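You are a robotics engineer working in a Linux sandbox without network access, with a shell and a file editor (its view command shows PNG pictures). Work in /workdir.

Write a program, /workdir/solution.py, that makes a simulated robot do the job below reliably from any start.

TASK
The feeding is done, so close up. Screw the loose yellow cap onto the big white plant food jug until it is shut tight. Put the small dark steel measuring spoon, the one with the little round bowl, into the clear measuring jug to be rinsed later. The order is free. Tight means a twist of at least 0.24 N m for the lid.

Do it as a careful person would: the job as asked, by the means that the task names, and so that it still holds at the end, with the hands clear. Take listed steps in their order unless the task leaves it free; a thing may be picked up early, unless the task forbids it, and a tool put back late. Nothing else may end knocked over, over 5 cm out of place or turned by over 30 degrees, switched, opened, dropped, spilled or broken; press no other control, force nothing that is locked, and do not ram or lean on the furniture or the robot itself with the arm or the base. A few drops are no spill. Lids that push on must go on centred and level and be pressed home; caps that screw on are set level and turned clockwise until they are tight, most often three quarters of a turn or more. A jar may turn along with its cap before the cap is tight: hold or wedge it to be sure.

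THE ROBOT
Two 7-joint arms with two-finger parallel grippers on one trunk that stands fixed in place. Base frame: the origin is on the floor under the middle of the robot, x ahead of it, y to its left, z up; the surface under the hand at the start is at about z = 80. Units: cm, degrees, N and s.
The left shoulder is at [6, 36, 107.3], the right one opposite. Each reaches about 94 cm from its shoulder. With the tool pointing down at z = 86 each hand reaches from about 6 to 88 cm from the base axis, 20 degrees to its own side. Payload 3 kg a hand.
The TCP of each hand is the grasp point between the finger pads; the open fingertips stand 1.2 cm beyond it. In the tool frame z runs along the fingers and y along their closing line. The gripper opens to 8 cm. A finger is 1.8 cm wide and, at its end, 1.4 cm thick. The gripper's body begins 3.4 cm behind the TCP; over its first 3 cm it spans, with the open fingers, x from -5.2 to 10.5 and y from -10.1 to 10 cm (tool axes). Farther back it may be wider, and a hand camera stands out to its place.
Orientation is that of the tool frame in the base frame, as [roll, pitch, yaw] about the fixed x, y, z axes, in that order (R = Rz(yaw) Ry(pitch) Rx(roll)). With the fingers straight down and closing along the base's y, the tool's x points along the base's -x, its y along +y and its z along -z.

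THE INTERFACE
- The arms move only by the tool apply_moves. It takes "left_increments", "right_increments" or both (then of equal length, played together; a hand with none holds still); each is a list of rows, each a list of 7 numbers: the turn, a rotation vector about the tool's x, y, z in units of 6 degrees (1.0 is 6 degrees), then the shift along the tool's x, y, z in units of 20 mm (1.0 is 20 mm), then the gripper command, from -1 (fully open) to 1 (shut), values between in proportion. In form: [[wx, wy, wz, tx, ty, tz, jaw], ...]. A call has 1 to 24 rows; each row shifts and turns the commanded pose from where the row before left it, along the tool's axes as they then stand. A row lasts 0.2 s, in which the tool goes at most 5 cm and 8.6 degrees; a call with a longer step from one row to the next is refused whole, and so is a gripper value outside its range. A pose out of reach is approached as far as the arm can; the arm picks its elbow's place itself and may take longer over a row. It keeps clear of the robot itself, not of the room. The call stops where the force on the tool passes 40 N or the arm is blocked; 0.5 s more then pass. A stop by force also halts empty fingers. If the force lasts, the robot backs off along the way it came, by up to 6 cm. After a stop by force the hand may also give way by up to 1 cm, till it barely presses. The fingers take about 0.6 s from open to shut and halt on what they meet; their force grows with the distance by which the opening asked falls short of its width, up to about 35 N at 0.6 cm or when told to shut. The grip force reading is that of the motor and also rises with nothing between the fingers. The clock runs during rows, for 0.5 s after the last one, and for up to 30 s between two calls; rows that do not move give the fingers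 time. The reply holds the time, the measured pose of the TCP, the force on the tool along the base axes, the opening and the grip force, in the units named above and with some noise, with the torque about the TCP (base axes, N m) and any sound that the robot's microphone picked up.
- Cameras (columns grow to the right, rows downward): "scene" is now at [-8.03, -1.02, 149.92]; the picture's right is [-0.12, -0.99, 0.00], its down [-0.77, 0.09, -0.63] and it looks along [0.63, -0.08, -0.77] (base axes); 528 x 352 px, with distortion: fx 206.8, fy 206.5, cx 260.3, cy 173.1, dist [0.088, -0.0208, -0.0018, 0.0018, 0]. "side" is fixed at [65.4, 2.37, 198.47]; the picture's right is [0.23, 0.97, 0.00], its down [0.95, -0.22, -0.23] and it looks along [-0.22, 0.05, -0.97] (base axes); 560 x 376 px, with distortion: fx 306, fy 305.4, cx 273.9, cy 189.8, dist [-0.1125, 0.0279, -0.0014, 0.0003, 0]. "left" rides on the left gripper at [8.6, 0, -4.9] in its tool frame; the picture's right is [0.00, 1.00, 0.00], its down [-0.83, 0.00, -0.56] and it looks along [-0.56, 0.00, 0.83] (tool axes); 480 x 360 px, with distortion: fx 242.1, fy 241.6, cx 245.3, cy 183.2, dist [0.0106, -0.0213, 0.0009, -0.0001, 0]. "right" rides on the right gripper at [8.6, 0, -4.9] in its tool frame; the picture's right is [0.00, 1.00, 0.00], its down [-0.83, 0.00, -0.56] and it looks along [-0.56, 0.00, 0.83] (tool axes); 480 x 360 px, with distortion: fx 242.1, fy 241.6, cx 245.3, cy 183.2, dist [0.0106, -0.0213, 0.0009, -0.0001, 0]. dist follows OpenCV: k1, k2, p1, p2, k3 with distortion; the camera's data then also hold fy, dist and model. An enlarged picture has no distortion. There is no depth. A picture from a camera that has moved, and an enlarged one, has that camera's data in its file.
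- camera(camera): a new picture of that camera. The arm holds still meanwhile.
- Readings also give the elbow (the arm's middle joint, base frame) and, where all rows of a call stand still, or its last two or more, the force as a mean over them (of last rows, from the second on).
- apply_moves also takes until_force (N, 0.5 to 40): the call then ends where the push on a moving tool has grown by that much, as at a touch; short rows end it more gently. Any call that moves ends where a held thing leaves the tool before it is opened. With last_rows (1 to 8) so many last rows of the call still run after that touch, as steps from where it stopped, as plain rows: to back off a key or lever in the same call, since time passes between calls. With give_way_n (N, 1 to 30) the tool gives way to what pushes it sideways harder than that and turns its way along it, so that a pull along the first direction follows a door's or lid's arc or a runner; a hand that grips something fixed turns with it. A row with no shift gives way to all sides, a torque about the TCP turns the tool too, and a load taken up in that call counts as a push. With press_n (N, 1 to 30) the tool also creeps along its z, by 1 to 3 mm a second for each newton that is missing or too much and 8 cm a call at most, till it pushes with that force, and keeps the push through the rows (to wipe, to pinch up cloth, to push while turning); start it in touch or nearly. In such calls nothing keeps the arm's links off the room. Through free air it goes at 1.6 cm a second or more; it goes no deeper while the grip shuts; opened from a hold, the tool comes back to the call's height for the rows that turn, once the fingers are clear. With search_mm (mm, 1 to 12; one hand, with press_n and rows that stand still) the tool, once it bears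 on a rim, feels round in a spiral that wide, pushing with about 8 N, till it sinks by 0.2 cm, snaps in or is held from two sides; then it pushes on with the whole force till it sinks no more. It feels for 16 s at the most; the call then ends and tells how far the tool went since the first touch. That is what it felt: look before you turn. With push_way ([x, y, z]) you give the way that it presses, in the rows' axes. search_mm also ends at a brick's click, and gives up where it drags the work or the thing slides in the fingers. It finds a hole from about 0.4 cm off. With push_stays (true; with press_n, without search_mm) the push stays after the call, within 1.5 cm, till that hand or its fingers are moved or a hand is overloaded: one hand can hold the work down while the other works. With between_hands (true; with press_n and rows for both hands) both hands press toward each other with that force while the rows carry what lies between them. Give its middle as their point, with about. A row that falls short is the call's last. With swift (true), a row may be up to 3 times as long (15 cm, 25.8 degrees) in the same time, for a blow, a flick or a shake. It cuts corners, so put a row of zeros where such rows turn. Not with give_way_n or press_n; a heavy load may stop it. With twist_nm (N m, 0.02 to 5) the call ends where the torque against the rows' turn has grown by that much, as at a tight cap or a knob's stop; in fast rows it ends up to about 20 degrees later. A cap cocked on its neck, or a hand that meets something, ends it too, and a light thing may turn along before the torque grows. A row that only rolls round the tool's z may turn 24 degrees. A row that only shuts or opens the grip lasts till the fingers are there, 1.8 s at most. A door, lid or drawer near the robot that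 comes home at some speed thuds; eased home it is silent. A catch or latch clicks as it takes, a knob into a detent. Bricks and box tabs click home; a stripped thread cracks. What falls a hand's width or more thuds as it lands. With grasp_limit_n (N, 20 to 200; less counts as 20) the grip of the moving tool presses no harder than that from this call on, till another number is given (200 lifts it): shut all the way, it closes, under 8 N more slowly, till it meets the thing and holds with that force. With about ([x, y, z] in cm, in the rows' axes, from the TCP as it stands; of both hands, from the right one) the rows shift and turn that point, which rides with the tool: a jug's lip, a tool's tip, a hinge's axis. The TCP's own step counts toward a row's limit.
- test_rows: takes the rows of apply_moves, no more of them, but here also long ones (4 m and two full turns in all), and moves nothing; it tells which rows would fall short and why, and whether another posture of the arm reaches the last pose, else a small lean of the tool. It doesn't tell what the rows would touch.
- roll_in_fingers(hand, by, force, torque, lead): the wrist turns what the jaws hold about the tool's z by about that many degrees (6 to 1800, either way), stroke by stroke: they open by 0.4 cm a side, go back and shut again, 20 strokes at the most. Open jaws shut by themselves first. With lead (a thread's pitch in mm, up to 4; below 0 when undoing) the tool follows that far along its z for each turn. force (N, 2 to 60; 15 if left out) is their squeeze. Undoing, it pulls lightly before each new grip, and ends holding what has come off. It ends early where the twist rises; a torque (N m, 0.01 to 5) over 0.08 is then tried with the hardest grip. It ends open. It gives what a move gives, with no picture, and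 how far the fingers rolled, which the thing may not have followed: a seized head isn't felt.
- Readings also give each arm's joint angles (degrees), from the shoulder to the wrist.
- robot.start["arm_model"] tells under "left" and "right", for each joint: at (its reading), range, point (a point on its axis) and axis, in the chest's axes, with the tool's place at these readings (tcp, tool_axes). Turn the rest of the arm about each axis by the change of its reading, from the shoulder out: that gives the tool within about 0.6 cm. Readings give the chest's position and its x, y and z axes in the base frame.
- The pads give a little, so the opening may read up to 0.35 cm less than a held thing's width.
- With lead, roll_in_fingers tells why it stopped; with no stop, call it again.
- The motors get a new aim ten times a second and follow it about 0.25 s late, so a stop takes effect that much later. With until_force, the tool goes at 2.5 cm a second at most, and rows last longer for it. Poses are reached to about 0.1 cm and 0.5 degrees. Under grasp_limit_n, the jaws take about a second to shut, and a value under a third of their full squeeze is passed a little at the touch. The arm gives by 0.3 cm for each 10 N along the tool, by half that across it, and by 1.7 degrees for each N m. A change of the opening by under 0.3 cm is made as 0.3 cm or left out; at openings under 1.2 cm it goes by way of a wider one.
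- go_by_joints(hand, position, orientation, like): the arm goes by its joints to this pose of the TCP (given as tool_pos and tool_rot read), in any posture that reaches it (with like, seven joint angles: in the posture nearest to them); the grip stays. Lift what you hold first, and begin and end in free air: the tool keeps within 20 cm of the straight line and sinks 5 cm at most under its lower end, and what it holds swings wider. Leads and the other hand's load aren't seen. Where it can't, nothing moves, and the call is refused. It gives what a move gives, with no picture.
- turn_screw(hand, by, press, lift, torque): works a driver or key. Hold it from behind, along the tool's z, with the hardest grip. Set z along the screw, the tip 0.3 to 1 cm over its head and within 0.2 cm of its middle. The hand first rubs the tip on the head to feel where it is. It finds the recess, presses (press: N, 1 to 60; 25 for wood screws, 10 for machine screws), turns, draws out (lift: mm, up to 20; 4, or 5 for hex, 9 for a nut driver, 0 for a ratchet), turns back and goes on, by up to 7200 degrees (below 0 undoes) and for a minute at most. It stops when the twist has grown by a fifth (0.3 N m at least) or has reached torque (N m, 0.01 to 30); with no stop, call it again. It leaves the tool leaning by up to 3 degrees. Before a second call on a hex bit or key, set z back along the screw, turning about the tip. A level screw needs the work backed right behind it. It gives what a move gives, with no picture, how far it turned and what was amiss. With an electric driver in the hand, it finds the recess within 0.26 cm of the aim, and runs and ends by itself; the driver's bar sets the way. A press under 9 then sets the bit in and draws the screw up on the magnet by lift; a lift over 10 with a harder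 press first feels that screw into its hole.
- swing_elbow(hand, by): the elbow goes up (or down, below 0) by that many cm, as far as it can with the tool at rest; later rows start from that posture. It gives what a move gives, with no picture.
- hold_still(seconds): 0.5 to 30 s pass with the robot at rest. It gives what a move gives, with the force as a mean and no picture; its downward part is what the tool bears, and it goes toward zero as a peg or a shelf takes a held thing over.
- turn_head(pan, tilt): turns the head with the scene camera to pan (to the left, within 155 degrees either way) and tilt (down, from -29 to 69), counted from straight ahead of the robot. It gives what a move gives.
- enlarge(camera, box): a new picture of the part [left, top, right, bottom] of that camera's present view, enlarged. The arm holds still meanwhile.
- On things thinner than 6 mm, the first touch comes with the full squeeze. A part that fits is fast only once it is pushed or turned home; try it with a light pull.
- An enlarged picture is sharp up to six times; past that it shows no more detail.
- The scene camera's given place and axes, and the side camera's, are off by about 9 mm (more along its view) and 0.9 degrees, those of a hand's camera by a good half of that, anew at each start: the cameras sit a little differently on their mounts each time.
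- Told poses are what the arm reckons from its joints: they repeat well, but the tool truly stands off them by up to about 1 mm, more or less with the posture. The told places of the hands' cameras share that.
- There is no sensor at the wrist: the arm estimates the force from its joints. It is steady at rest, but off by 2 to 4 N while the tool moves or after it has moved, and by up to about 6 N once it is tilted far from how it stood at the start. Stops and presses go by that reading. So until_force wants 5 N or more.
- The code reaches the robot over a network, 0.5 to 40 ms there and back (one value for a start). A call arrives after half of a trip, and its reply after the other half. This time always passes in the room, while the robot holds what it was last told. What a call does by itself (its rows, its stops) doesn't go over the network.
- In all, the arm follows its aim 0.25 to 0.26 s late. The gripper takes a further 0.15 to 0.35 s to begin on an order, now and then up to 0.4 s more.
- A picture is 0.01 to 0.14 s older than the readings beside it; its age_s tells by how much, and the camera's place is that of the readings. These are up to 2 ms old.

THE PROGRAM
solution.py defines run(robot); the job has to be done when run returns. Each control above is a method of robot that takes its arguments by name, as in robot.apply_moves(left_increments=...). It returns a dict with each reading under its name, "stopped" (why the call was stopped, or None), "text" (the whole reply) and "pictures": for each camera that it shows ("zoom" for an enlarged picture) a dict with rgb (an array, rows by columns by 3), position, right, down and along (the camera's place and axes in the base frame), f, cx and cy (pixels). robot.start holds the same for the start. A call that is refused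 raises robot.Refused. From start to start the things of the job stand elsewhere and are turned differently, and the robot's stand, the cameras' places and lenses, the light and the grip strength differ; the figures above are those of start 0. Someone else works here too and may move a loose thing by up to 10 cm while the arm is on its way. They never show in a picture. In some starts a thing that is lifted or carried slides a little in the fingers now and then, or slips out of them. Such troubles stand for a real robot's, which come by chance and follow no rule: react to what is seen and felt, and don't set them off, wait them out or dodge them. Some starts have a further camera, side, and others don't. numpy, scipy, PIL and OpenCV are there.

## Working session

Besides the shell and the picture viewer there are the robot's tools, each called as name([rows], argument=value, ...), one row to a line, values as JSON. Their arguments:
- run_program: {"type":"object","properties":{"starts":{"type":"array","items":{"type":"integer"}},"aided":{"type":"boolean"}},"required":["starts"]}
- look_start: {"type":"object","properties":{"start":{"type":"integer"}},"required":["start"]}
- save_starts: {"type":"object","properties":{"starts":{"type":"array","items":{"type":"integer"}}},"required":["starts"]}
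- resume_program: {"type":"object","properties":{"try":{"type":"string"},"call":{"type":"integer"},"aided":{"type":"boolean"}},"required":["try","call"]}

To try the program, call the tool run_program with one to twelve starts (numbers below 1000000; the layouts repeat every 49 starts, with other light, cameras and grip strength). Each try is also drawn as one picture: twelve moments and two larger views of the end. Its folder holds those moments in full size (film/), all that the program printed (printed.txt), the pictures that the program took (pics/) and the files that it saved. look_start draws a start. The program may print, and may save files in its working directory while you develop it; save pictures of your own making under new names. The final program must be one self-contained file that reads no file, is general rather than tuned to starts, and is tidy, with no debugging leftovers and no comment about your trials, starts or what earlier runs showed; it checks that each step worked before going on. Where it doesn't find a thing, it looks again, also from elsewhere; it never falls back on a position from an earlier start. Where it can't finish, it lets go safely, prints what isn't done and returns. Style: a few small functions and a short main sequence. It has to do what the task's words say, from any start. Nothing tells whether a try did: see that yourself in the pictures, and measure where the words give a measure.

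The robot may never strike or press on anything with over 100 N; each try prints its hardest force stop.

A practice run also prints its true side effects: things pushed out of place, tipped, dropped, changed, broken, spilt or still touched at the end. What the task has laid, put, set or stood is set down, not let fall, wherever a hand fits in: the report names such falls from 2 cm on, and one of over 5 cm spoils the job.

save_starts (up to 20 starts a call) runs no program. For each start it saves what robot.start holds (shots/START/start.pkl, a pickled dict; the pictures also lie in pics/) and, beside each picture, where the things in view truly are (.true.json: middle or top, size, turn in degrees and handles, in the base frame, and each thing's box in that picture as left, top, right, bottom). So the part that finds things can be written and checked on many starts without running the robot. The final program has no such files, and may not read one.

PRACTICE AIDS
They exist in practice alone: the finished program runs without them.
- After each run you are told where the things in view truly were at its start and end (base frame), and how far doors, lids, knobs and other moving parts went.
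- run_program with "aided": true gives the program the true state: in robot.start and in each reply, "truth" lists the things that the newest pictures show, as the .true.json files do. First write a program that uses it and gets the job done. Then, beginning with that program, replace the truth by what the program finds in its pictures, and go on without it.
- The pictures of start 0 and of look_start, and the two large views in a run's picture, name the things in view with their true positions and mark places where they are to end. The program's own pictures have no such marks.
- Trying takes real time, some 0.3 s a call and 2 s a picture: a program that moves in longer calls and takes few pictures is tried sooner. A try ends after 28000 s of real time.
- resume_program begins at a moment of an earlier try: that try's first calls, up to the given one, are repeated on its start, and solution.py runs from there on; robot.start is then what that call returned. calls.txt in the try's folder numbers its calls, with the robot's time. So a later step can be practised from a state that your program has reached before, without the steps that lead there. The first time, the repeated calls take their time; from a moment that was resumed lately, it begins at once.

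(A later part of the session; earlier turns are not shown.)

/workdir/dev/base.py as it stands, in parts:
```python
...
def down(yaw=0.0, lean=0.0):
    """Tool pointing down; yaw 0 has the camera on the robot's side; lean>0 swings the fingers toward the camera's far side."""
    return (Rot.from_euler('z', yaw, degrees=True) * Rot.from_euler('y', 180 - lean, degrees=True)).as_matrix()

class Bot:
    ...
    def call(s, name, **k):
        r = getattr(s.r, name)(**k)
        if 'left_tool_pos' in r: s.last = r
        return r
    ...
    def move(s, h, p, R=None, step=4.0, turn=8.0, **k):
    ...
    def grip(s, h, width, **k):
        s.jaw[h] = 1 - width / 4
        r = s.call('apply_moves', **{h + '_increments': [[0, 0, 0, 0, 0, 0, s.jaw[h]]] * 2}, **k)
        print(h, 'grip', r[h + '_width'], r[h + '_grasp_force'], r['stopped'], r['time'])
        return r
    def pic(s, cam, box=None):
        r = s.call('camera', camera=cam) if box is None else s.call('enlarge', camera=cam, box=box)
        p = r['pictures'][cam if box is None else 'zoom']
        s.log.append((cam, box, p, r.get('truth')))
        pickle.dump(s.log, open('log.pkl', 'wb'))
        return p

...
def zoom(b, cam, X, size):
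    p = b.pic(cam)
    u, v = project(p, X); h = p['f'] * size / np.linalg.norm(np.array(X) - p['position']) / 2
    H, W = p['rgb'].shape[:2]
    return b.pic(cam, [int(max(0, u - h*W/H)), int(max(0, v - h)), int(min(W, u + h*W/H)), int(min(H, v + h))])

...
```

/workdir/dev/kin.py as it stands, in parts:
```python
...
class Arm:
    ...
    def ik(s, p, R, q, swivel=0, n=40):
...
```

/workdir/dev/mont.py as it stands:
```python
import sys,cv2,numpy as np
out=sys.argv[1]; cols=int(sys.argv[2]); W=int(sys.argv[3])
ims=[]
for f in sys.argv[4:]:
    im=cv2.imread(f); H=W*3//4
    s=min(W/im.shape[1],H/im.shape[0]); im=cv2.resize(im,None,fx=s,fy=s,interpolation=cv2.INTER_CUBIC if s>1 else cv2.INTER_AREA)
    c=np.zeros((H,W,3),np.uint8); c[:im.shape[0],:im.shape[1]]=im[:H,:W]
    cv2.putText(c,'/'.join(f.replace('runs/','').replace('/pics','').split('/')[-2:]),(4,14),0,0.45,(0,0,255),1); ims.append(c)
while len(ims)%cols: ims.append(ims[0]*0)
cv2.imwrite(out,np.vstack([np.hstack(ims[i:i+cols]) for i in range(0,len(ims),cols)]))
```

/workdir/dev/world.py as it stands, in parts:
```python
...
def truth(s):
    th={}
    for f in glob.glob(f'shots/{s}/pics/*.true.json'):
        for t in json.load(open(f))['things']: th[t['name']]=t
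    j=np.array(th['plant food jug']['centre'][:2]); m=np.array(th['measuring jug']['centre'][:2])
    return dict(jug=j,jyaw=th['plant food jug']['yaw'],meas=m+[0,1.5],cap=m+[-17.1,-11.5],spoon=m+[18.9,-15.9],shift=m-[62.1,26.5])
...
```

View /workdir/dev/a.png

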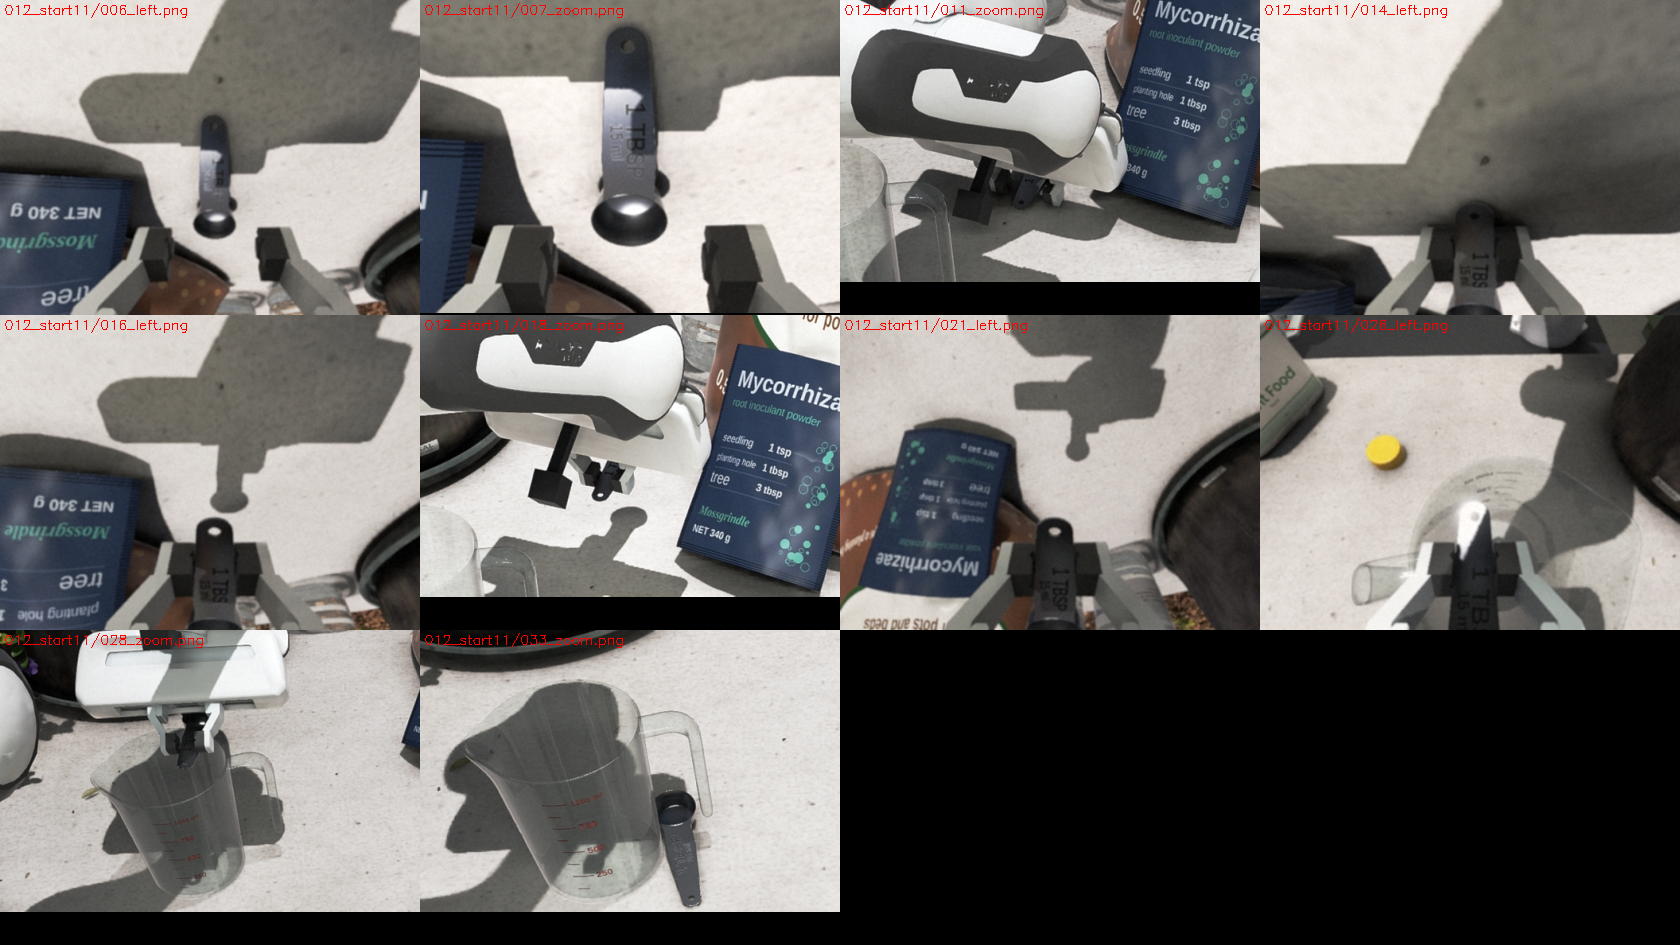

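```bash
cd /workdir; grep -n "" runs/012_start11/calls.txt | sed -n 11,17p;  cat dev/base.py > solution.py; cat >> solution.py <<'E'

def run(robot):
    b = Bot(robot); h='left'; b.jaw[h]=1
    mj=np.array([62.1,18.0])
    def sp(): print([x for x in b.call('camera',camera='scene')['truth'] if 'spoon' in x['name']])
    b.move(h, [72,4,102], down(-25,0))
    b.move(h, [62,10,108], down(-25,0))
    b.move(h, [mj[0]-3.5,mj[1],108], down(0,-60))
    sp()
    b.move(h, [mj[0]-2,mj[1],102], down(0,-60), step=1)
    b.move(h, [mj[0]-2,mj[1],96.5], down(0,-60), step=0.5, until_force=5)
    b.pic(h)
    zoom(b,'scene',[*mj,92],32)
    sp()
    r=b.grip(h,3); print(r['text'][-40:])
    b.move(h, [mj[0]-2,mj[1],106], down(0,-60))
    zoom(b,'scene',[*mj,88],25)
    sp()
E
```

```text
11:11 14.3 s apply_moves
12:12 14.3 s camera
13:13 16.6 s apply_moves
14:14 16.6 s camera
15:15 16.6 s camera
16:16 16.6 s enlarge
17:17 18.3 s apply_moves
```

resume_program(try="runs/012_start11", call=14, aided=true)

```text
start 11: the program ran to its end; ended at 29 s after 15 calls; force stops 0; side effects: none; picture: runs/013_start11/film.png
truly, at the start (base frame, cm): plant food jug middle [36.4, -15.8, 93.4], turned 156.0 degrees; measuring spoon middle [81.0, 0.6, 80.4], turned -25.0 degrees; measuring jug middle [62.1, 16.5, 87.3], turned -90.0 degrees; grow bag rim middle [42.9, 53.6, 99.3]
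truly, at the end (base frame, cm): plant food jug middle [36.4, -15.8, 93.4], turned 156.0 degrees; measuring spoon middle [59.9, 18.0, 85.4], turned 0.0 degrees; measuring jug middle [62.1, 16.6, 87.3], turned -90.0 degrees; lid middle [45.0, 5.0, 81.1], turned -90.0 degrees; dry leaf middle [72.6, 33.9, 80.2], turned -48.0 degrees; dry leaf middle [59.6, 38.3, 80.1], turned -10.0 degrees; mycorrhizae pouch middle [75.9, -12.2, 85.4], turned -121.0 degrees; grow bag rim middle [42.9, 53.6, 99.3]; pouch top middle [81.9, -15.8, 92.7]; blueberry plant middle [85.1, 52.1, 106.0], turned -90.0 degrees; open grow bag middle [42.9, 53.6, 87.6], turned -90.0 degrees
left at [ 72.01   3.99 101.97] err [ 0.01 -0.01 -0.03] 0.32 J [19.1, 37.3, 9.8, 72.3, -6.5, 70.9, 4.2] F [2.0, 0.6, -0.6] T [0.04, 0.17, -0.02] t 18.0
left at [ 61.97   9.97 108.04] err [-0.03 -0.03  0.04] 0.14 J [14.9, 11.8, 10.9, 102.1, -2.5, 66.4, 1.6] F [1.7, 1.5, -0.7] T [-0.24, 0.1, 0.0] t 19.4
left at [ 58.66  18.05 108.01] err [0.06 0.05 0.01] 0.28 J [8.9, 47.9, 7.3, 50.1, 14.3, 139.9, 22.4] F [1.1, -0.4, -2.8] T [0.07, 0.08, 0.14] t 21.8
[{'name': 'measuring spoon', 'centre': [59.1, 18.0, 104.1], 'size': [12.2, 3.9, 1.9], 'yaw': -1.0, 'tilt': 58, 'foot_top_z': [98.4, 109.8]}]
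left at [ 60.06  17.97 101.94] err [-0.04 -0.03 -0.06] 0.33 J [9.2, 53.4, 6.9, 49.2, 12.5, 135.5, 20.3] F [2.1, 0.2, 0.0] T [0.05, -0.1, 0.13] t 23.8
left at [60.18 18.   96.53] err [0.08 0.   0.03] 0.28 J [9.6, 55.1, 6.4, 53.8, 11.0, 129.3, 18.4] F [0.6, 1.2, 0.2] T [-0.08, -0.1, 0.37] t 26.5
[{'name': 'measuring spoon', 'centre': [60.6, 18.0, 92.6], 'size': [12.2, 3.9, 1.9], 'yaw': 0.0, 'tilt': 58, 'foot_top_z': [86.9, 98.3]}]
left grip 2.94 0.0 None 27.9
 0.0, 1.0]]
head pan, tilt: [-6.9, 47.9]
left at [ 60.09  17.97 106.06] err [-0.01 -0.03  0.06] 0.36 J [9.2, 54.2, 7.5, 41.8, 13.6, 141.6, 23.1] F [1.6, 2.4, -0.9] T [-0.22, 0.09, 0.22] t 29.1
[{'name': 'measuring spoon', 'centre': [59.9, 18.0, 85.4], 'size': [12.2, 3.9, 1.9], 'yaw': 0.0, 'tilt': 53, 'foot_top_z': [80.0, 90.8]}]
```

```bash
cd /workdir; cat dev/base.py dev/kin.py > solution.py; cat >> solution.py <<'E'

def run(robot):
    b = Bot(robot); A={h:Arm(robot.start,h) for h in('left','right')}
    def go(h,p,R):
        q=A[h].ik(np.array(p,float),R,b.last[h+'_joint angles'],0)
        t=b.last['time']
        r=b.call('go_by_joints',hand=h,position=list(map(float,p)),orientation=[float(x) for x in Rot.from_matrix(R).as_euler('xyz',degrees=True)],like=[float(x) for x in q])
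        print(h,p,r[h+'_tool_pos'],np.round(q-r[h+'_joint angles'],1),r['stopped'],round(r['time']-t,1))
    def tiles(h):
        b.pic(h,[0,0,480,360]) if False else b.pic(h)
    go('left',[38,45,134],down(0,-20)); go('right',[38,-45,134],down(0,-20))
    b.call('turn_head',pan=0,tilt=48)
    b.pic('scene'); b.pic('scene',[150,90,282,178]);b.pic('scene',[132,88,396,264])
    go('right',[46,-28,130],down(0,-30)); tiles('right')
    go('left',[50,22,128],down(0,-25)); tiles('left'); b.pic('left',[120,120,360,300])
    go('right',[38,-45,134],down(0,-20))
    go('left',[56,4,122],down(0,-12)); tiles('left'); b.pic('left',[150,60,390,240])
    go('left',[38,45,134],down(0,-20))
    go('right',[42,-8,130],down(0,-30)); tiles('right')
E
```

```text
(no output)
```

run_program(starts=[1,4,7,8,9,12,18,36,42,43,46,48], aided=true)

```text
start 1: the program ran to its end; ended at 16 s after 18 calls; force stops 0; side effects: none; picture: runs/014_start1/film.png
truly, at the start (base frame, cm): plant food jug middle [30.1, -25.0, 93.4], turned -112.0 degrees; measuring spoon middle [76.0, 0.6, 80.4], turned -25.0 degrees; measuring jug middle [57.1, 16.5, 87.3], turned -90.0 degrees
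truly, at the end (base frame, cm): plant food jug middle [30.1, -25.0, 93.4], turned -112.0 degrees; measuring spoon middle [76.0, 0.6, 80.4], turned -25.0 degrees; measuring jug middle [57.1, 16.5, 87.3], turned -90.0 degrees; grow bag rim middle [37.9, 53.6, 99.3]
left [38, 45, 134] [37.99, 45.08, 133.98] [-0.6  0.2  0.5 -0.3  0.1  0.3  0.2] None 1.7
right [38, -45, 134] [37.91, -45.04, 134.02] [-0.6  0.   0.4  0.   0.2 -0.1 -0.2] None 1.4
right [46, -28, 130] [45.98, -28.13, 129.98] [ 2.  -0.1 -1.8  0.   0.1 -0.2  0.3] None 2.1
left [50, 22, 128] [49.94, 21.93, 127.94] [ 4.8 -0.1 -5.   0.1  0.1 -0.1 -0.2] None 1.6
right [38, -45, 134] [37.97, -45.02, 134.02] [-0.4  0.   0.3 -0.1  0.   0.   0.1] None 2.1
left [56, 4, 122] [56.02, 3.99, 122.02] [ 0.6 -0.3 -0.8  0.4  0.3 -0.3 -0.4] None 1.2
left [38, 45, 134] [38.1, 44.89, 134.02] [-0.5 -0.1  0.2  0.   0.   0.1 -0.2] None 2.7
right [42, -8, 130] [42.04, -8.08, 130.02] [ 5.6 -0.  -5.7  0.1  0.2  0.   0.2] None 2.6

start 4: the program ran to its end; ended at 16 s after 18 calls; force stops 0; side effects: none; picture: runs/014_start4/film.png
truly, at the start (base frame, cm): plant food jug middle [46.6, -20.9, 93.4], turned -10.0 degrees; measuring spoon middle [76.0, -14.4, 80.4], turned -25.0 degrees; measuring jug middle [57.1, 1.5, 87.3], turned -90.0 degrees
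truly, at the end (base frame, cm): plant food jug middle [46.6, -20.9, 93.4], turned -10.0 degrees; measuring spoon middle [76.0, -14.4, 80.4], turned -25.0 degrees; measuring jug middle [57.1, 1.5, 87.3], turned -90.0 degrees; grow bag rim middle [37.9, 38.6, 99.3]
left [38, 45, 134] [37.99, 45.01, 133.97] [-0.7 -0.   0.5  0.   0.   0.1 -0.3] None 1.9
right [38, -45, 134] [38.01, -45.03, 133.95] [-0.8 -0.   0.6 -0.1  0.1  0.1 -0.2] None 1.4
right [46, -28, 130] [45.88, -28.15, 129.99] [ 1.   0.3 -0.8 -0.3  0.1  0.1  0.1] None 2.2
left [50, 22, 128] [50.02, 21.96, 128.03] [ 5.5 -0.2 -5.8  0.3  0.4 -0.1 -0.2] None 1.6
right [38, -45, 134] [37.98, -45.01, 134.04] [-0.4 -0.1  0.3  0.1 -0.1 -0.1 -0.2] None 2.1
left [56, 4, 122] [55.96, 3.91, 122.01] [ 1.1 -0.1 -1.3  0.3  0.3 -0.2 -0.2] None 1.4
left [38, 45, 134] [37.95, 45.05, 133.96] [-0.8  0.2  0.6 -0.2  0.2  0.2  0. ] None 2.0
right [42, -8, 130] [42.01, -7.89, 130.01] [ 7.3 -0.4 -7.6  0.4  0.1 -0.2 -0.2] None 1.9

start 7: the program ran to its end; ended at 15 s after 18 calls; force stops 0; side effects: none; picture: runs/014_start7/film.png
truly, at the start (base frame, cm): plant food jug middle [43.2, 0.3, 93.4], turned -27.0 degrees; measuring spoon middle [76.0, 10.6, 80.4], turned -25.0 degrees; measuring jug middle [57.1, 26.5, 87.3], turned -90.0 degrees
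truly, at the end (base frame, cm): plant food jug middle [43.2, 0.3, 93.4], turned -27.0 degrees; measuring spoon middle [76.0, 10.6, 80.4], turned -25.0 degrees; measuring jug middle [57.1, 26.5, 87.3], turned -90.0 degrees; grow bag rim middle [37.9, 63.6, 99.3]
left [38, 45, 134] [38.13, 44.94, 134.0] [-0.6 -0.2  0.4  0.2  0.  -0.  -0.4] None 2.2
right [38, -45, 134] [37.99, -45.02, 134.01] [-0.7  0.   0.7  0.1 -0.1 -0.  -0.2] None 2.0
right [46, -28, 130] [46.04, -27.97, 129.98] [ 2.7 -0.2 -2.7  0.1  0.2 -0.2  0.2] None 1.5
left [50, 22, 128] [50.09, 21.81, 127.99] [ 5.1 -0.6 -5.5  0.7  0.4 -0.4 -0.4] None 1.5
right [38, -45, 134] [38.0, -45.0, 134.03] [-0.6 -0.1  0.5  0.2 -0.1 -0.1 -0.2] None 1.5
left [56, 4, 122] [56.03, 3.91, 121.93] [ 1.5 -0.6 -1.9  0.8  0.5 -0.5 -0.3] None 1.1
left [38, 45, 134] [38.05, 45.02, 133.99] [-0.3  0.   0.4  0.1 -0.2  0.1 -0.2] None 1.9
right [42, -8, 130] [41.98, -8.1, 129.98] [ 7.9  0.  -8.  -0.   0.1 -0.  -0.1] None 2.7

start 8: the program ran to its end; ended at 16 s after 18 calls; force stops 0; side effects: none; picture: runs/014_start8/film.png
truly, at the start (base frame, cm): plant food jug middle [50.1, -25.9, 93.4], turned -174.0 degrees; measuring spoon middle [81.0, -19.4, 80.4], turned -25.0 degrees; measuring jug middle [62.1, -3.5, 87.3], turned -90.0 degrees
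truly, at the end (base frame, cm): plant food jug middle [50.1, -25.9, 93.4], turned -174.0 degrees; measuring spoon middle [81.0, -19.4, 80.4], turned -25.0 degrees; measuring jug middle [62.1, -3.5, 87.3], turned -90.0 degrees; grow bag rim middle [42.9, 33.6, 99.3]
left [38, 45, 134] [37.92, 45.1, 133.98] [-0.5  0.1  0.5 -0.1 -0.1  0.1 -0. ] None 2.0
right [38, -45, 134] [37.98, -45.04, 133.97] [-0.6  0.1  0.5 -0.1  0.   0.2 -0.4] None 1.2
right [46, -28, 130] [46.0, -28.09, 130.0] [ 2.4  0.2 -2.2 -0.2 -0.   0.1  0.1] None 2.1
left [50, 22, 128] [49.98, 21.9, 128.0] [ 5.  -0.  -5.3  0.2  0.2 -0.1 -0.2] None 1.7
right [38, -45, 134] [37.96, -44.96, 134.04] [-0.6  0.   0.3  0.1  0.2 -0.1 -0. ] None 2.1
left [56, 4, 122] [55.99, 3.94, 121.96] [ 1.3 -0.5 -1.7  0.7  0.4 -0.6 -0.3] None 1.2
left [38, 45, 134] [37.97, 45.03, 134.01] [-0.6  0.   0.5 -0.   0.1 -0.  -0.2] None 2.1
right [42, -8, 130] [42.03, -8.03, 130.0] [ 8.3  0.1 -8.4 -0.1  0.1  0.2 -0.1] None 2.7

start 9: the program ran to its end; ended at 17 s after 18 calls; force stops 0; side effects: none; picture: runs/014_start9/film.png
truly, at the start (base frame, cm): plant food jug middle [37.7, -34.3, 93.4], turned 168.0 degrees; measuring spoon middle [76.0, 0.6, 80.4], turned -25.0 degrees; measuring jug middle [57.1, 16.5, 87.3], turned -90.0 degrees
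truly, at the end (base frame, cm): plant food jug middle [37.7, -34.3, 93.4], turned 168.0 degrees; measuring spoon middle [76.0, 0.6, 80.4], turned -25.0 degrees; measuring jug middle [57.1, 16.5, 87.3], turned -90.0 degrees; grow bag rim middle [37.9, 53.6, 99.3]
left [38, 45, 134] [37.98, 45.0, 134.04] [-0.8  0.1  0.5 -0.1  0.1  0.1 -0.1] None 1.8
right [38, -45, 134] [37.99, -45.01, 134.04] [-0.6  0.   0.5  0.   0.1  0.  -0.1] None 1.5
right [46, -28, 130] [45.95, -28.09, 130.05] [ 1.7  0.1 -1.4 -0.  -0.2 -0.   0. ] None 2.1
left [50, 22, 128] [50.0, 22.04, 127.98] [ 2.8 -0.1 -2.8  0.1  0.1 -0.1 -0.1] None 2.2
right [38, -45, 134] [38.02, -45.03, 134.03] [-0.6 -0.1  0.5  0.1  0.  -0.1 -0. ] None 2.1
left [56, 4, 122] [55.96, 4.03, 121.98] [ 1.2  0.  -1.4 -0.2  0.4  0.1 -0.1] None 1.2
left [38, 45, 134] [38.06, 44.95, 133.94] [-0.8  0.   0.5 -0.2  0.2  0.2 -0.3] None 2.7
right [42, -8, 130] [41.98, -7.99, 129.97] [ 7.9  0.  -8.1 -0.1  0.1  0.1  0. ] None 2.0

start 12: the program ran to its end; ended at 16 s after 18 calls; force stops 0; side effects: none; picture: runs/014_start12/film.png
truly, at the start (base frame, cm): plant food jug middle [34.6, -24.9, 93.4], turned -70.0 degrees; measuring spoon middle [76.0, 5.6, 80.4], turned -25.0 degrees; measuring jug middle [57.1, 21.5, 87.3], turned -90.0 degrees; sack top middle [95.4, -24.5, 113.2]; pouch top middle [76.9, -10.7, 92.7]
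truly, at the end (base frame, cm): plant food jug middle [34.6, -24.9, 93.4], turned -70.0 degrees; measuring spoon middle [76.0, 5.6, 80.4], turned -25.0 degrees; measuring jug middle [57.1, 21.5, 87.3], turned -90.0 degrees; grow bag rim middle [37.9, 58.6, 99.3]
left [38, 45, 134] [38.02, 44.99, 134.03] [-0.6 -0.1  0.5  0.1  0.1 -0.1 -0.2] None 2.2
right [38, -45, 134] [37.95, -45.01, 133.98] [-0.7  0.1  0.5 -0.2  0.   0.1 -0.2] None 1.6
right [46, -28, 130] [46.04, -27.99, 129.94] [ 0.6 -0.1 -0.6 -0.  -0.  -0.  -0.2] None 1.3
left [50, 22, 128] [49.94, 22.13, 128.04] [ 4.9  0.  -4.9 -0.   0.2 -0.1  0.1] None 2.2
right [38, -45, 134] [37.96, -45.03, 133.97] [-0.8  0.   0.6 -0.2  0.1  0.1 -0.3] None 1.4
left [56, 4, 122] [55.99, 4.12, 121.99] [ 0.6 -0.4 -0.5  0.5  0.1 -0.6 -0.1] None 1.1
left [38, 45, 134] [37.95, 45.01, 133.99] [-0.8  0.1  0.6 -0.2  0.1  0.   0. ] None 2.7
right [42, -8, 130] [41.96, -7.99, 130.01] [ 6.  -0.1 -6.2  0.1  0.2 -0.1 -0.1] None 2.0

start 18: the program ran to its end; ended at 16 s after 18 calls; force stops 0; side effects: none; picture: runs/014_start18/film.png
truly, at the start (base frame, cm): plant food jug middle [34.5, -21.2, 93.4], turned 1.0 degrees; measuring spoon middle [76.0, -14.4, 80.4], turned -25.0 degrees; measuring jug middle [57.1, 1.5, 87.3], turned -90.0 degrees; grow bag rim middle [37.9, 38.6, 99.3]
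truly, at the end (base frame, cm): plant food jug middle [34.5, -21.2, 93.4], turned 1.0 degrees; measuring spoon middle [76.0, -14.4, 80.4], turned -25.0 degrees; measuring jug middle [57.1, 1.5, 87.3], turned -90.0 degrees; grow bag rim middle [37.9, 38.6, 99.3]
left [38, 45, 134] [38.0, 45.02, 133.98] [-0.8  0.1  0.5 -0.1  0.3  0.1 -0.1] None 2.0
right [38, -45, 134] [38.01, -45.0, 134.0] [-0.4  0.1  0.3 -0.1 -0.1  0.2 -0. ] None 1.5
right [46, -28, 130] [46.06, -27.87, 129.98] [ 1.9 -0.2 -2.1  0.1  0.3 -0.1  0. ] None 1.4
left [50, 22, 128] [49.97, 21.96, 127.98] [ 5.4 -0.1 -5.6  0.   0.1 -0.  -0.3] None 1.6
right [38, -45, 134] [38.1, -44.91, 134.0] [-0.8 -0.1  0.5  0.1 -0.1  0.1 -0.2] None 2.1
left [56, 4, 122] [55.99, 3.94, 121.98] [ 1.7  0.  -2.   0.   0.3  0.  -0.3] None 1.3
left [38, 45, 134] [38.06, 44.9, 133.98] [-1.   0.   0.6 -0.   0.2  0.1 -0.4] None 2.7
right [42, -8, 130] [41.97, -8.1, 129.99] [ 5.4  0.1 -5.3 -0.1  0.  -0.   0.1] None 2.7

start 36: the program ran to its end; ended at 15 s after 18 calls; force stops 0; side effects: none; picture: runs/014_start36/film.png
truly, at the start (base frame, cm): plant food jug middle [22.9, -1.4, 93.4], turned -85.0 degrees; measuring spoon middle [76.0, 5.6, 80.4], turned -25.0 degrees; measuring jug middle [57.1, 21.5, 87.3], turned -90.0 degrees; pouch top middle [76.9, -10.8, 92.7]; sack top middle [95.4, -24.5, 113.2]; mycorrhizae pouch middle [70.9, -7.2, 85.4], turned -121.0 degrees; grow bag rim middle [37.9, 58.6, 99.3]
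truly, at the end (base frame, cm): plant food jug middle [22.9, -1.4, 93.4], turned -85.0 degrees; measuring spoon middle [76.0, 5.6, 80.4], turned -25.0 degrees; measuring jug middle [57.1, 21.5, 87.3], turned -90.0 degrees; grow bag rim middle [37.9, 58.6, 99.3]
left [38, 45, 134] [38.13, 44.96, 133.96] [-0.7 -0.1  0.5 -0.  -0.1  0.2 -0.4] None 2.1
right [38, -45, 134] [37.92, -45.1, 134.0] [-0.7  0.2  0.6 -0.2  0.1  0.3 -0.1] None 1.6
right [46, -28, 130] [46.02, -27.97, 129.95] [ 0.4 -0.2 -0.4  0.1  0.1 -0.1 -0.3] None 1.3
left [50, 22, 128] [50.09, 21.87, 127.95] [ 5.4 -0.2 -5.7  0.2  0.2  0.1 -0.1] None 1.6
right [38, -45, 134] [37.96, -45.02, 133.95] [-0.7  0.1  0.6 -0.1  0.   0.1 -0.2] None 1.3
left [56, 4, 122] [56.14, 3.89, 121.96] [ 0.5 -0.6 -0.6  0.8  0.2 -0.4 -0.2] None 1.2
left [38, 45, 134] [38.03, 45.01, 134.03] [-0.6  0.   0.5  0.1 -0.1  0.1 -0.2] None 1.9
right [42, -8, 130] [41.98, -8.08, 130.01] [ 4.7  0.1 -4.8 -0.2  0.2  0.2  0. ] None 2.6

start 42: the program ran to its end; ended at 15 s after 18 calls; force stops 0; side effects: none; picture: runs/014_start42/film.png
truly, at the start (base frame, cm): plant food jug middle [55.4, -20.1, 93.4], turned -83.0 degrees; measuring spoon middle [86.0, 5.6, 80.4], turned -25.0 degrees; measuring jug middle [67.1, 21.5, 87.3], turned -90.0 degrees
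truly, at the end (base frame, cm): plant food jug middle [55.4, -20.1, 93.4], turned -83.0 degrees; measuring spoon middle [86.0, 5.6, 80.4], turned -25.0 degrees; measuring jug middle [67.1, 21.5, 87.3], turned -90.0 degrees; grow bag rim middle [47.9, 58.6, 99.3]
left [38, 45, 134] [37.98, 44.97, 134.02] [-0.5  0.2  0.4 -0.1 -0.1  0.2 -0.2] None 1.4
right [38, -45, 134] [38.01, -45.01, 133.97] [-0.4  0.1  0.3 -0.1  0.   0.3  0.1] None 1.6
right [46, -28, 130] [45.9, -28.06, 130.01] [ 0.9  0.1 -0.7 -0.2 -0.  -0.1 -0.1] None 2.2
left [50, 22, 128] [50.02, 21.94, 127.98] [ 4.6 -0.3 -4.9  0.3  0.3 -0.2 -0. ] None 1.7
right [38, -45, 134] [37.9, -45.14, 133.98] [-0.2 -0.   0.4  0.1 -0.2 -0.2  0.4] None 1.3
left [56, 4, 122] [56.02, 3.96, 121.96] [ 0.9 -0.4 -1.   0.5  0.2 -0.5 -0. ] None 1.4
left [38, 45, 134] [37.94, 45.05, 134.0] [-0.5  0.   0.4  0.1  0.1 -0.1 -0.2] None 2.1
right [42, -8, 130] [42.03, -8.01, 130.02] [ 4.9 -0.1 -5.   0.2 -0.1 -0.   0. ] None 2.6

start 43: the program ran to its end; ended at 15 s after 18 calls; force stops 0; side effects: none; picture: runs/014_start43/film.png
truly, at the start (base frame, cm): plant food jug middle [53.6, -6.7, 93.4], turned 86.0 degrees; measuring spoon middle [81.0, 10.6, 80.4], turned -25.0 degrees; measuring jug middle [62.1, 26.5, 87.3], turned -90.0 degrees
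truly, at the end (base frame, cm): plant food jug middle [53.6, -6.7, 93.4], turned 86.0 degrees; measuring spoon middle [81.0, 10.6, 80.4], turned -25.0 degrees; measuring jug middle [62.1, 26.5, 87.3], turned -90.0 degrees; grow bag rim middle [42.9, 63.6, 99.3]
left [38, 45, 134] [37.98, 45.03, 134.04] [-0.7  0.1  0.6  0.  -0.1  0.  -0.3] None 1.4
right [38, -45, 134] [38.0, -45.01, 134.0] [-0.7 -0.   0.4 -0.   0.1 -0.1 -0.1] None 2.5
right [46, -28, 130] [45.99, -28.02, 129.97] [ 1.2  0.1 -1.  -0.2 -0.1  0.2  0. ] None 2.2
left [50, 22, 128] [50.04, 21.96, 127.98] [ 4.3 -0.1 -4.6  0.   0.3  0.  -0.2] None 1.5
right [38, -45, 134] [37.93, -45.08, 134.02] [-0.5  0.2  0.5 -0.1  0.   0.1 -0.3] None 1.4
left [56, 4, 122] [56.0, 4.05, 121.98] [ 0.6 -0.2 -0.7  0.4  0.2 -0.5 -0. ] None 1.2
left [38, 45, 134] [37.97, 45.0, 133.97] [-0.8  0.2  0.6 -0.2  0.2  0.1 -0.3] None 2.1
right [42, -8, 130] [41.97, -8.06, 130.02] [ 6.4  0.1 -6.6 -0.1  0.2  0.1 -0.3] None 2.0

start 46: the program ran to its end; ended at 17 s after 18 calls; force stops 0; side effects: none; picture: runs/014_start46/film.png
truly, at the start (base frame, cm): plant food jug middle [49.2, -16.8, 93.4], turned -9.0 degrees; measuring spoon middle [81.0, -9.4, 80.4], turned -25.0 degrees; measuring jug middle [62.1, 6.5, 87.3], turned -90.0 degrees; grow bag rim middle [42.9, 43.6, 99.3]
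truly, at the end (base frame, cm): plant food jug middle [49.2, -16.8, 93.4], turned -9.0 degrees; measuring spoon middle [81.0, -9.4, 80.4], turned -25.0 degrees; measuring jug middle [62.1, 6.5, 87.3], turned -90.0 degrees; grow bag rim middle [42.9, 43.6, 99.3]
left [38, 45, 134] [37.98, 44.99, 134.04] [-0.8  0.   0.6  0.1  0.  -0.  -0.1] None 2.7
right [38, -45, 134] [37.98, -45.05, 133.99] [-0.8  0.1  0.7 -0.1 -0.1  0.2 -0.3] None 1.3
right [46, -28, 130] [46.0, -27.97, 129.94] [ 1.6 -0.1 -1.7  0.   0.2 -0.1  0.2] None 1.6
left [50, 22, 128] [50.0, 22.04, 127.97] [ 5.1 -0.1 -5.1  0.  -0.   0.  -0.3] None 2.3
right [38, -45, 134] [37.98, -45.01, 134.04] [-0.4  0.   0.3 -0.   0.   0.1 -0.2] None 1.5
left [56, 4, 122] [55.97, 4.1, 121.98] [ 1.4  0.  -1.6 -0.1  0.4  0.1 -0.3] None 1.2
left [38, 45, 134] [37.99, 44.96, 133.95] [-0.4  0.   0.3 -0.  -0.1  0.1 -0.3] None 2.8
right [42, -8, 130] [41.97, -8.09, 130.0] [ 7.4  0.1 -7.4 -0.1  0.1 -0.  -0.2] None 2.6

start 48: the program ran to its end; ended at 17 s after 18 calls; force stops 0; side effects: none; picture: runs/014_start48/film.png
truly, at the start (base frame, cm): plant food jug middle [56.8, -23.5, 93.4], turned -93.0 degrees; measuring spoon middle [81.0, -19.4, 80.4], turned -25.0 degrees; measuring jug middle [62.1, -3.5, 87.3], turned -90.0 degrees; grow bag rim middle [42.9, 33.6, 99.3]
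truly, at the end (base frame, cm): plant food jug middle [56.8, -23.5, 93.4], turned -93.0 degrees; measuring spoon middle [81.0, -19.4, 80.4], turned -25.0 degrees; measuring jug middle [62.1, -3.5, 87.3], turned -90.0 degrees; grow bag rim middle [42.9, 33.6, 99.3]
left [38, 45, 134] [37.99, 45.0, 133.95] [-0.3  0.1  0.3 -0.3 -0.1  0.2 -0.1] None 2.1
right [38, -45, 134] [37.96, -45.06, 133.99] [-0.8  0.3  0.6 -0.4  0.3  0.4 -0. ] None 1.2
right [46, -28, 130] [45.93, -28.18, 130.03] [ 1.5  0.4 -1.3 -0.3  0.2  0.2  0.2] None 2.2
left [50, 22, 128] [50.0, 22.04, 127.96] [ 5.6  0.1 -5.7 -0.2  0.1  0.1 -0.1] None 2.3
right [38, -45, 134] [38.03, -45.0, 133.96] [-0.8  0.   0.5 -0.1  0.2  0.1 -0.2] None 2.2
left [56, 4, 122] [55.94, 4.02, 121.96] [ 0.6  0.1 -0.7 -0.1  0.2 -0.1 -0.1] None 1.1
left [38, 45, 134] [37.97, 44.96, 134.01] [-0.9  0.2  0.6 -0.1  0.2  0.1 -0.4] None 2.8
right [42, -8, 130] [41.98, -7.95, 129.99] [ 8.  -0.1 -8.2  0.   0.   0.1 -0.1] None 1.9
```

```bash
cd /workdir; python3 dev/mont.py dev/a.png 5 360 $(for s in 8 43; do ls runs/014_start$s/pics/*.png | grep -v 000_; echo runs/014_start$s/pics/000_side.png; done)
```

```text
(no output)
```

View /workdir/dev/a.png

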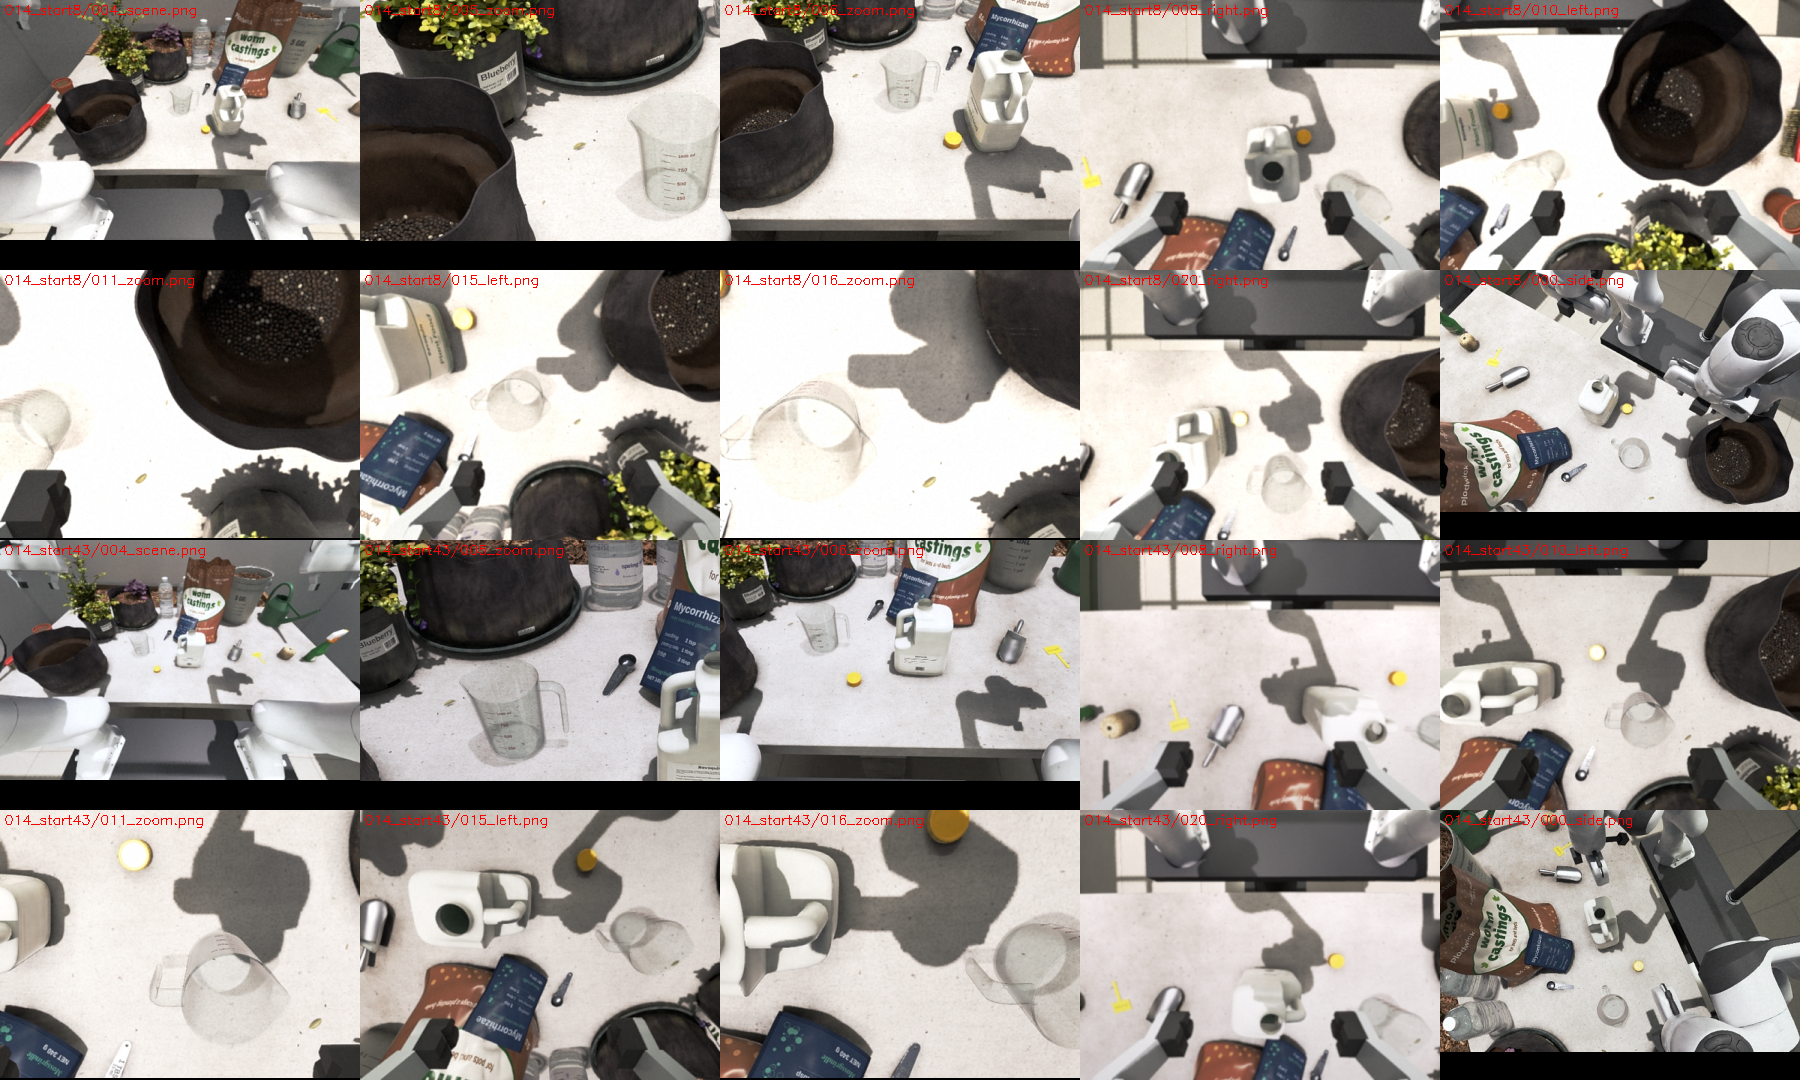

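```bash
cd /workdir; cat > dev/motion.py <<'E'
import itertools

import cv2
import numpy as np
from scipy.spatial.transform import Rotation

TABLE = 80.0
UP = np.array([0.0, 0.0, 1.0])
NECK_TOP, NECK_RADIUS = TABLE + 26.8, 1.9
CAP_HEIGHT, CAP_RADIUS = 2.2, 2.4
RIM_TOP, RIM_RADIUS = TABLE + 14.6, 5.85
TRAVEL_HEIGHT = NECK_TOP + 7


class Trouble(Exception):
    """A step did not work."""


def direction(degrees):
    a = np.radians(degrees)
    return np.stack([np.cos(a), np.sin(a), 0 * a], -1)


def tool_axes(heading, lean=0.0):
    """Fingers down, the camera behind them looking toward `heading`; `lean` swings the fingers forward."""
    return Rotation.from_euler('yz', [180 - lean, heading], degrees=True).as_matrix()


def turn(vector):
    return cv2.Rodrigues(np.asarray(vector, float))[0]


FOREARM = np.array([(-0.5, 0, 5.2), (4, 0, 5.2), (8.2, 0, 5), (9, 6, 3.6), (8.5, 10, 3.3), (8, 14, 3.3),
                    (5.2, 18, 4.5), (0.5, 22, 5.7), (0, 28, 5.7), (0, 34, 5.7)])
HAND = np.array([(0, 0, z, 4.6) for z in (-13, -17, -21, -24.5)]
                + [(0, y, -5.5, 2) for y in np.linspace(-8.3, 8.3, 9)]
                + [(0, y, z, 3) for y in np.linspace(-7.5, 7.5, 5) for z in (-8, -11)]
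                + [(8.7, 0, -5.3, 2), (5.5, 0, -8, 1.5), (-3.6, 0, -7.4, 1.9), (-3.6, 0, -9.5, 1.9)])


class Arm:
    def __init__(self, robot, name):
        model, chest = robot.start['arm_model'][name], np.array(robot.start['chest position'])
        self.robot, self.name, self.side = robot, name, 1 if name == 'left' else -1
        self.reply, self.jaw = robot.start, -1.0
        self.zero, self.limits = np.array(model['at']), np.array(model['range']) + [6, -6]
        self.points, self.axes = np.array(model['point']) + chest, np.array(model['axis'])
        self.axes /= np.linalg.norm(self.axes, axis=1, keepdims=True)
        self.tcp, self.tool = model['tcp'] + chest, Rotation.from_matrix(np.transpose(model['tool_axes'])).as_matrix()
        self.shoulder = self.points[0]

    def read(self, what):
        return np.array(self.reply[f'{self.name}_{what}'], float)

    def pose(self):
        return self.read('tool_pos'), Rotation.from_euler('xyz', self.read('tool_rot'), degrees=True).as_matrix()

    def forward(self, joints):
        R, t, points, axes = np.eye(3), np.zeros(3), [], []
        for point, axis, angle in zip(self.points, self.axes, np.radians(joints - self.zero)):
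            points.append(R @ point + t)
            axes.append(R @ axis)
            R = R @ turn(axis * angle)
            t = points[-1] - R @ point
        return R @ self.tcp + t, R @ self.tool, np.array(points), np.array(axes)

    def inverse(self, position, R, swing=0.0):
        reach = position - 20.7 * R[:, 2] - self.shoulder
        if np.linalg.norm(reach) > 81:
            return None
        out = reach / np.linalg.norm(reach)
        across = turn(out * np.radians(-self.side * swing)) @ np.cross(UP, out)
        bearing, heading = np.degrees(np.arctan2([reach[1], -R[1, 0] + R[1, 2] * R[2, 0]], [reach[0], -R[0, 0] + R[0, 2] * R[2, 0]]))
        heading = np.degrees(np.arctan2(-R[0, 1], R[1, 1]))
        joints = np.array([-self.side * bearing, 20, 0, 100, 0, 70, self.side * (heading - bearing)])
        for _ in range(40):
            tcp, tool, points, axes = self.forward(joints)
            elbow = points[3]
            error = np.r_[position - tcp, 20 * cv2.Rodrigues(R @ tool.T)[0].ravel(), across @ (self.shoulder - elbow)]
            if np.linalg.norm(error) < 0.03:
                joints[6] = (joints[6] - self.limits[6, 0]) % 360 + self.limits[6, 0]
                within = (joints >= self.limits[:, 0]).all() and (joints <= self.limits[:, 1]).all()
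                return joints if within and joints[3] > 38 else None
            jacobian = np.vstack([np.cross(axes, tcp - points).T, 20 * axes.T,
                                  np.cross(axes, elbow - points) @ across * (np.arange(7) < 3)])
            step = np.degrees(jacobian.T @ np.linalg.solve(jacobian @ jacobian.T + 0.3 * np.eye(7), error))
            joints = joints + step * min(1, 20 / np.abs(step).max())
        return None

    def balls(self, joints):
        tcp, tool, points, axes = self.forward(joints)
        elbow, wrist = points[3], points[4]
        back = axes[4] * np.sign(axes[4] @ (elbow - wrist))
        centres = [tcp + HAND[:, :3] @ tool.T, wrist - self.side * FOREARM[:, :1] * axes[5] + FOREARM[:, 1:2] * back,
                   elbow + np.outer([-6, 0, 6], axes[3])]
        return np.vstack(centres), np.r_[HAND[:, 3], FOREARM[:, 2], 6, 6, 6]

    def call(self, control, **arguments):
        self.reply = getattr(self.robot, control)(**arguments)
        return self.reply['stopped']

    def rows(self, rows, **options):
        rows = [[*map(float, row), self.jaw] for row in rows]
        return self.call('apply_moves', **{f'{self.name}_increments': rows}, **options)

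    def grip(self, width):
        self.jaw = 1 - width / 4
        self.rows(np.zeros((2, 6)))
        return float(self.read('width'))

    def slide(self, position, R=None, step=2.0, **options):
        start, tool = self.pose()
        spin = Rotation.from_matrix(np.eye(3) if R is None else tool.T @ R).as_rotvec()
        n = int(max(np.linalg.norm(position - start) / step, np.degrees(np.linalg.norm(spin)) / 8)) + 1
        rows = [np.r_[np.degrees(spin) / 6, (position - start) @ tool @ turn(spin * i / n) / 2] / n for i in range(n)]
        for i in range(0, n, 24):
            if self.rows(rows[i:i + 24], **options):
                return True
        return False

    def go(self, joints):
        position, R, _, _ = self.forward(joints)
        angles = Rotation.from_matrix(R).as_euler('xyz', degrees=True)
        if self.call('go_by_joints', hand=self.name, position=position.tolist(), orientation=angles.tolist(),
                     like=joints.tolist()):
            raise Trouble(f"the {self.name} arm was stopped: {self.reply['stopped']}")


def solid(beside, above):
    return np.hypot(np.maximum(beside, 0), np.maximum(above, 0)) + np.minimum(np.maximum(beside, above), 0)


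def clearance(arm, joints, places):
    centres, radii = arm.balls(joints)
    z = centres[:, 2]
    gaps = [z - TABLE + 2]
    if 'jug' in places:
        x, y, yaw = places['jug']
        offset = centres[:, :2] - (x, y)
        local = np.abs(offset @ direction(np.array([yaw, yaw + 90]))[:, :2].T) - (6.5, 3.9)
        gaps += [solid(solid(*local.T) - 2, z - NECK_TOP + 2.3), solid(np.hypot(*offset.T) - CAP_RADIUS, z - NECK_TOP - 0.6)]
    if 'beaker' in places:
        away = np.hypot(*(centres[:, :2] - places['beaker'][:2]).T)
        gaps += [solid(away - 7.2, z - RIM_TOP), solid(away - 10.2, z - RIM_TOP + 1)]
    return float((np.min(gaps, 0) - radii).min())
E
cat > dev/t4.py <<'E'
import sys,time,pickle,types; sys.path.insert(0,'dev')
from motion import *; import world
d=pickle.load(open('shots/0/start.pkl','rb')); rb=types.SimpleNamespace(start=d); A={h:Arm(rb,h) for h in('left','right')}
print(tool_axes(0).round(2), A['left'].inverse(np.array([45,10,82.]),tool_axes(0),30), A['left'].forward(A['left'].inverse(np.array([45,10,82.]),tool_axes(0),30))[2][3])
t0=time.time()
for s in range(49):
    t=world.truth(s); pl={'jug':(*t['jug'],t['jyaw']),'beaker':t['meas']}; out=[]
    for h,a in A.items():
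        if all(a.inverse(np.r_[t['jug'],115.5],tool_axes(y)) is None for y in (0,-90)): out.append(None); continue
        res=[]
        for lean in (0,16):
            best=(-99,)
            for hd in range(0,360,20):
                for sw in (0,-25,25,-50,50):
                    q=a.inverse(np.r_[t['cap'],81.6],tool_axes(hd,lean),sw)
                    if q is not None: best=max(best,(round(min(3.,clearance(a,q,pl)),1),-abs(sw),sw,hd))
            res.append((best[0],)+best[2:])
        out.append(res)
    if max(max(r[0][0] for r in out if r),-9)<2.9: print(s,out)
print(time.time()-t0)
E
python3 dev/t4.py
```

```text
[[-1.  0.  0.]
 [ 0.  1.  0.]
 [-0.  0. -1.]] [-29.29531592  31.42191792  56.66509942 139.20822053 -51.96620153
  33.57122132  69.89109462] [ 27.11991495  39.9504773  131.88496734]
0 [[(2.8, 25, 260), (1.9, 50, 180)], [(-3.4, -50, 340), (-0.0, -25, 240)]]
4 [[(-0.6, 0, 320), (1.1, 0, 320)], [(-0.6, 0, 320), (1.1, -25, 320)]]
7 [[(1.3, 0, 240), (1.9, 25, 320)], [(1.0, -50, 280), (1.9, -25, 320)]]
8 [None, [(0.3, -25, 300), (1.4, -50, 260)]]
18 [[(0.2, 0, 240), (1.4, 0, 260)], [(0.2, -50, 240), (1.4, -50, 260)]]
29 [[(1.3, 0, 280), (1.4, 25, 260)], [(1.3, -50, 280), (0.6, -25, 300)]]
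34 [[(2.8, 0, 260), (1.9, 25, 320)], [(1.4, -50, 280), (1.9, -50, 320)]]
40 [[(2.2, 0, 340), (3.0, 0, 340)], [(2.2, 0, 340), (3.0, 0, 340)]]
46 [[(0.3, 0, 300), (1.4, 0, 260)], [(0.3, -25, 300), (1.4, -50, 260)]]
48 [None, [(1.1, 0, 320), (3.0, 0, 340)]]
31.89493989944458
```

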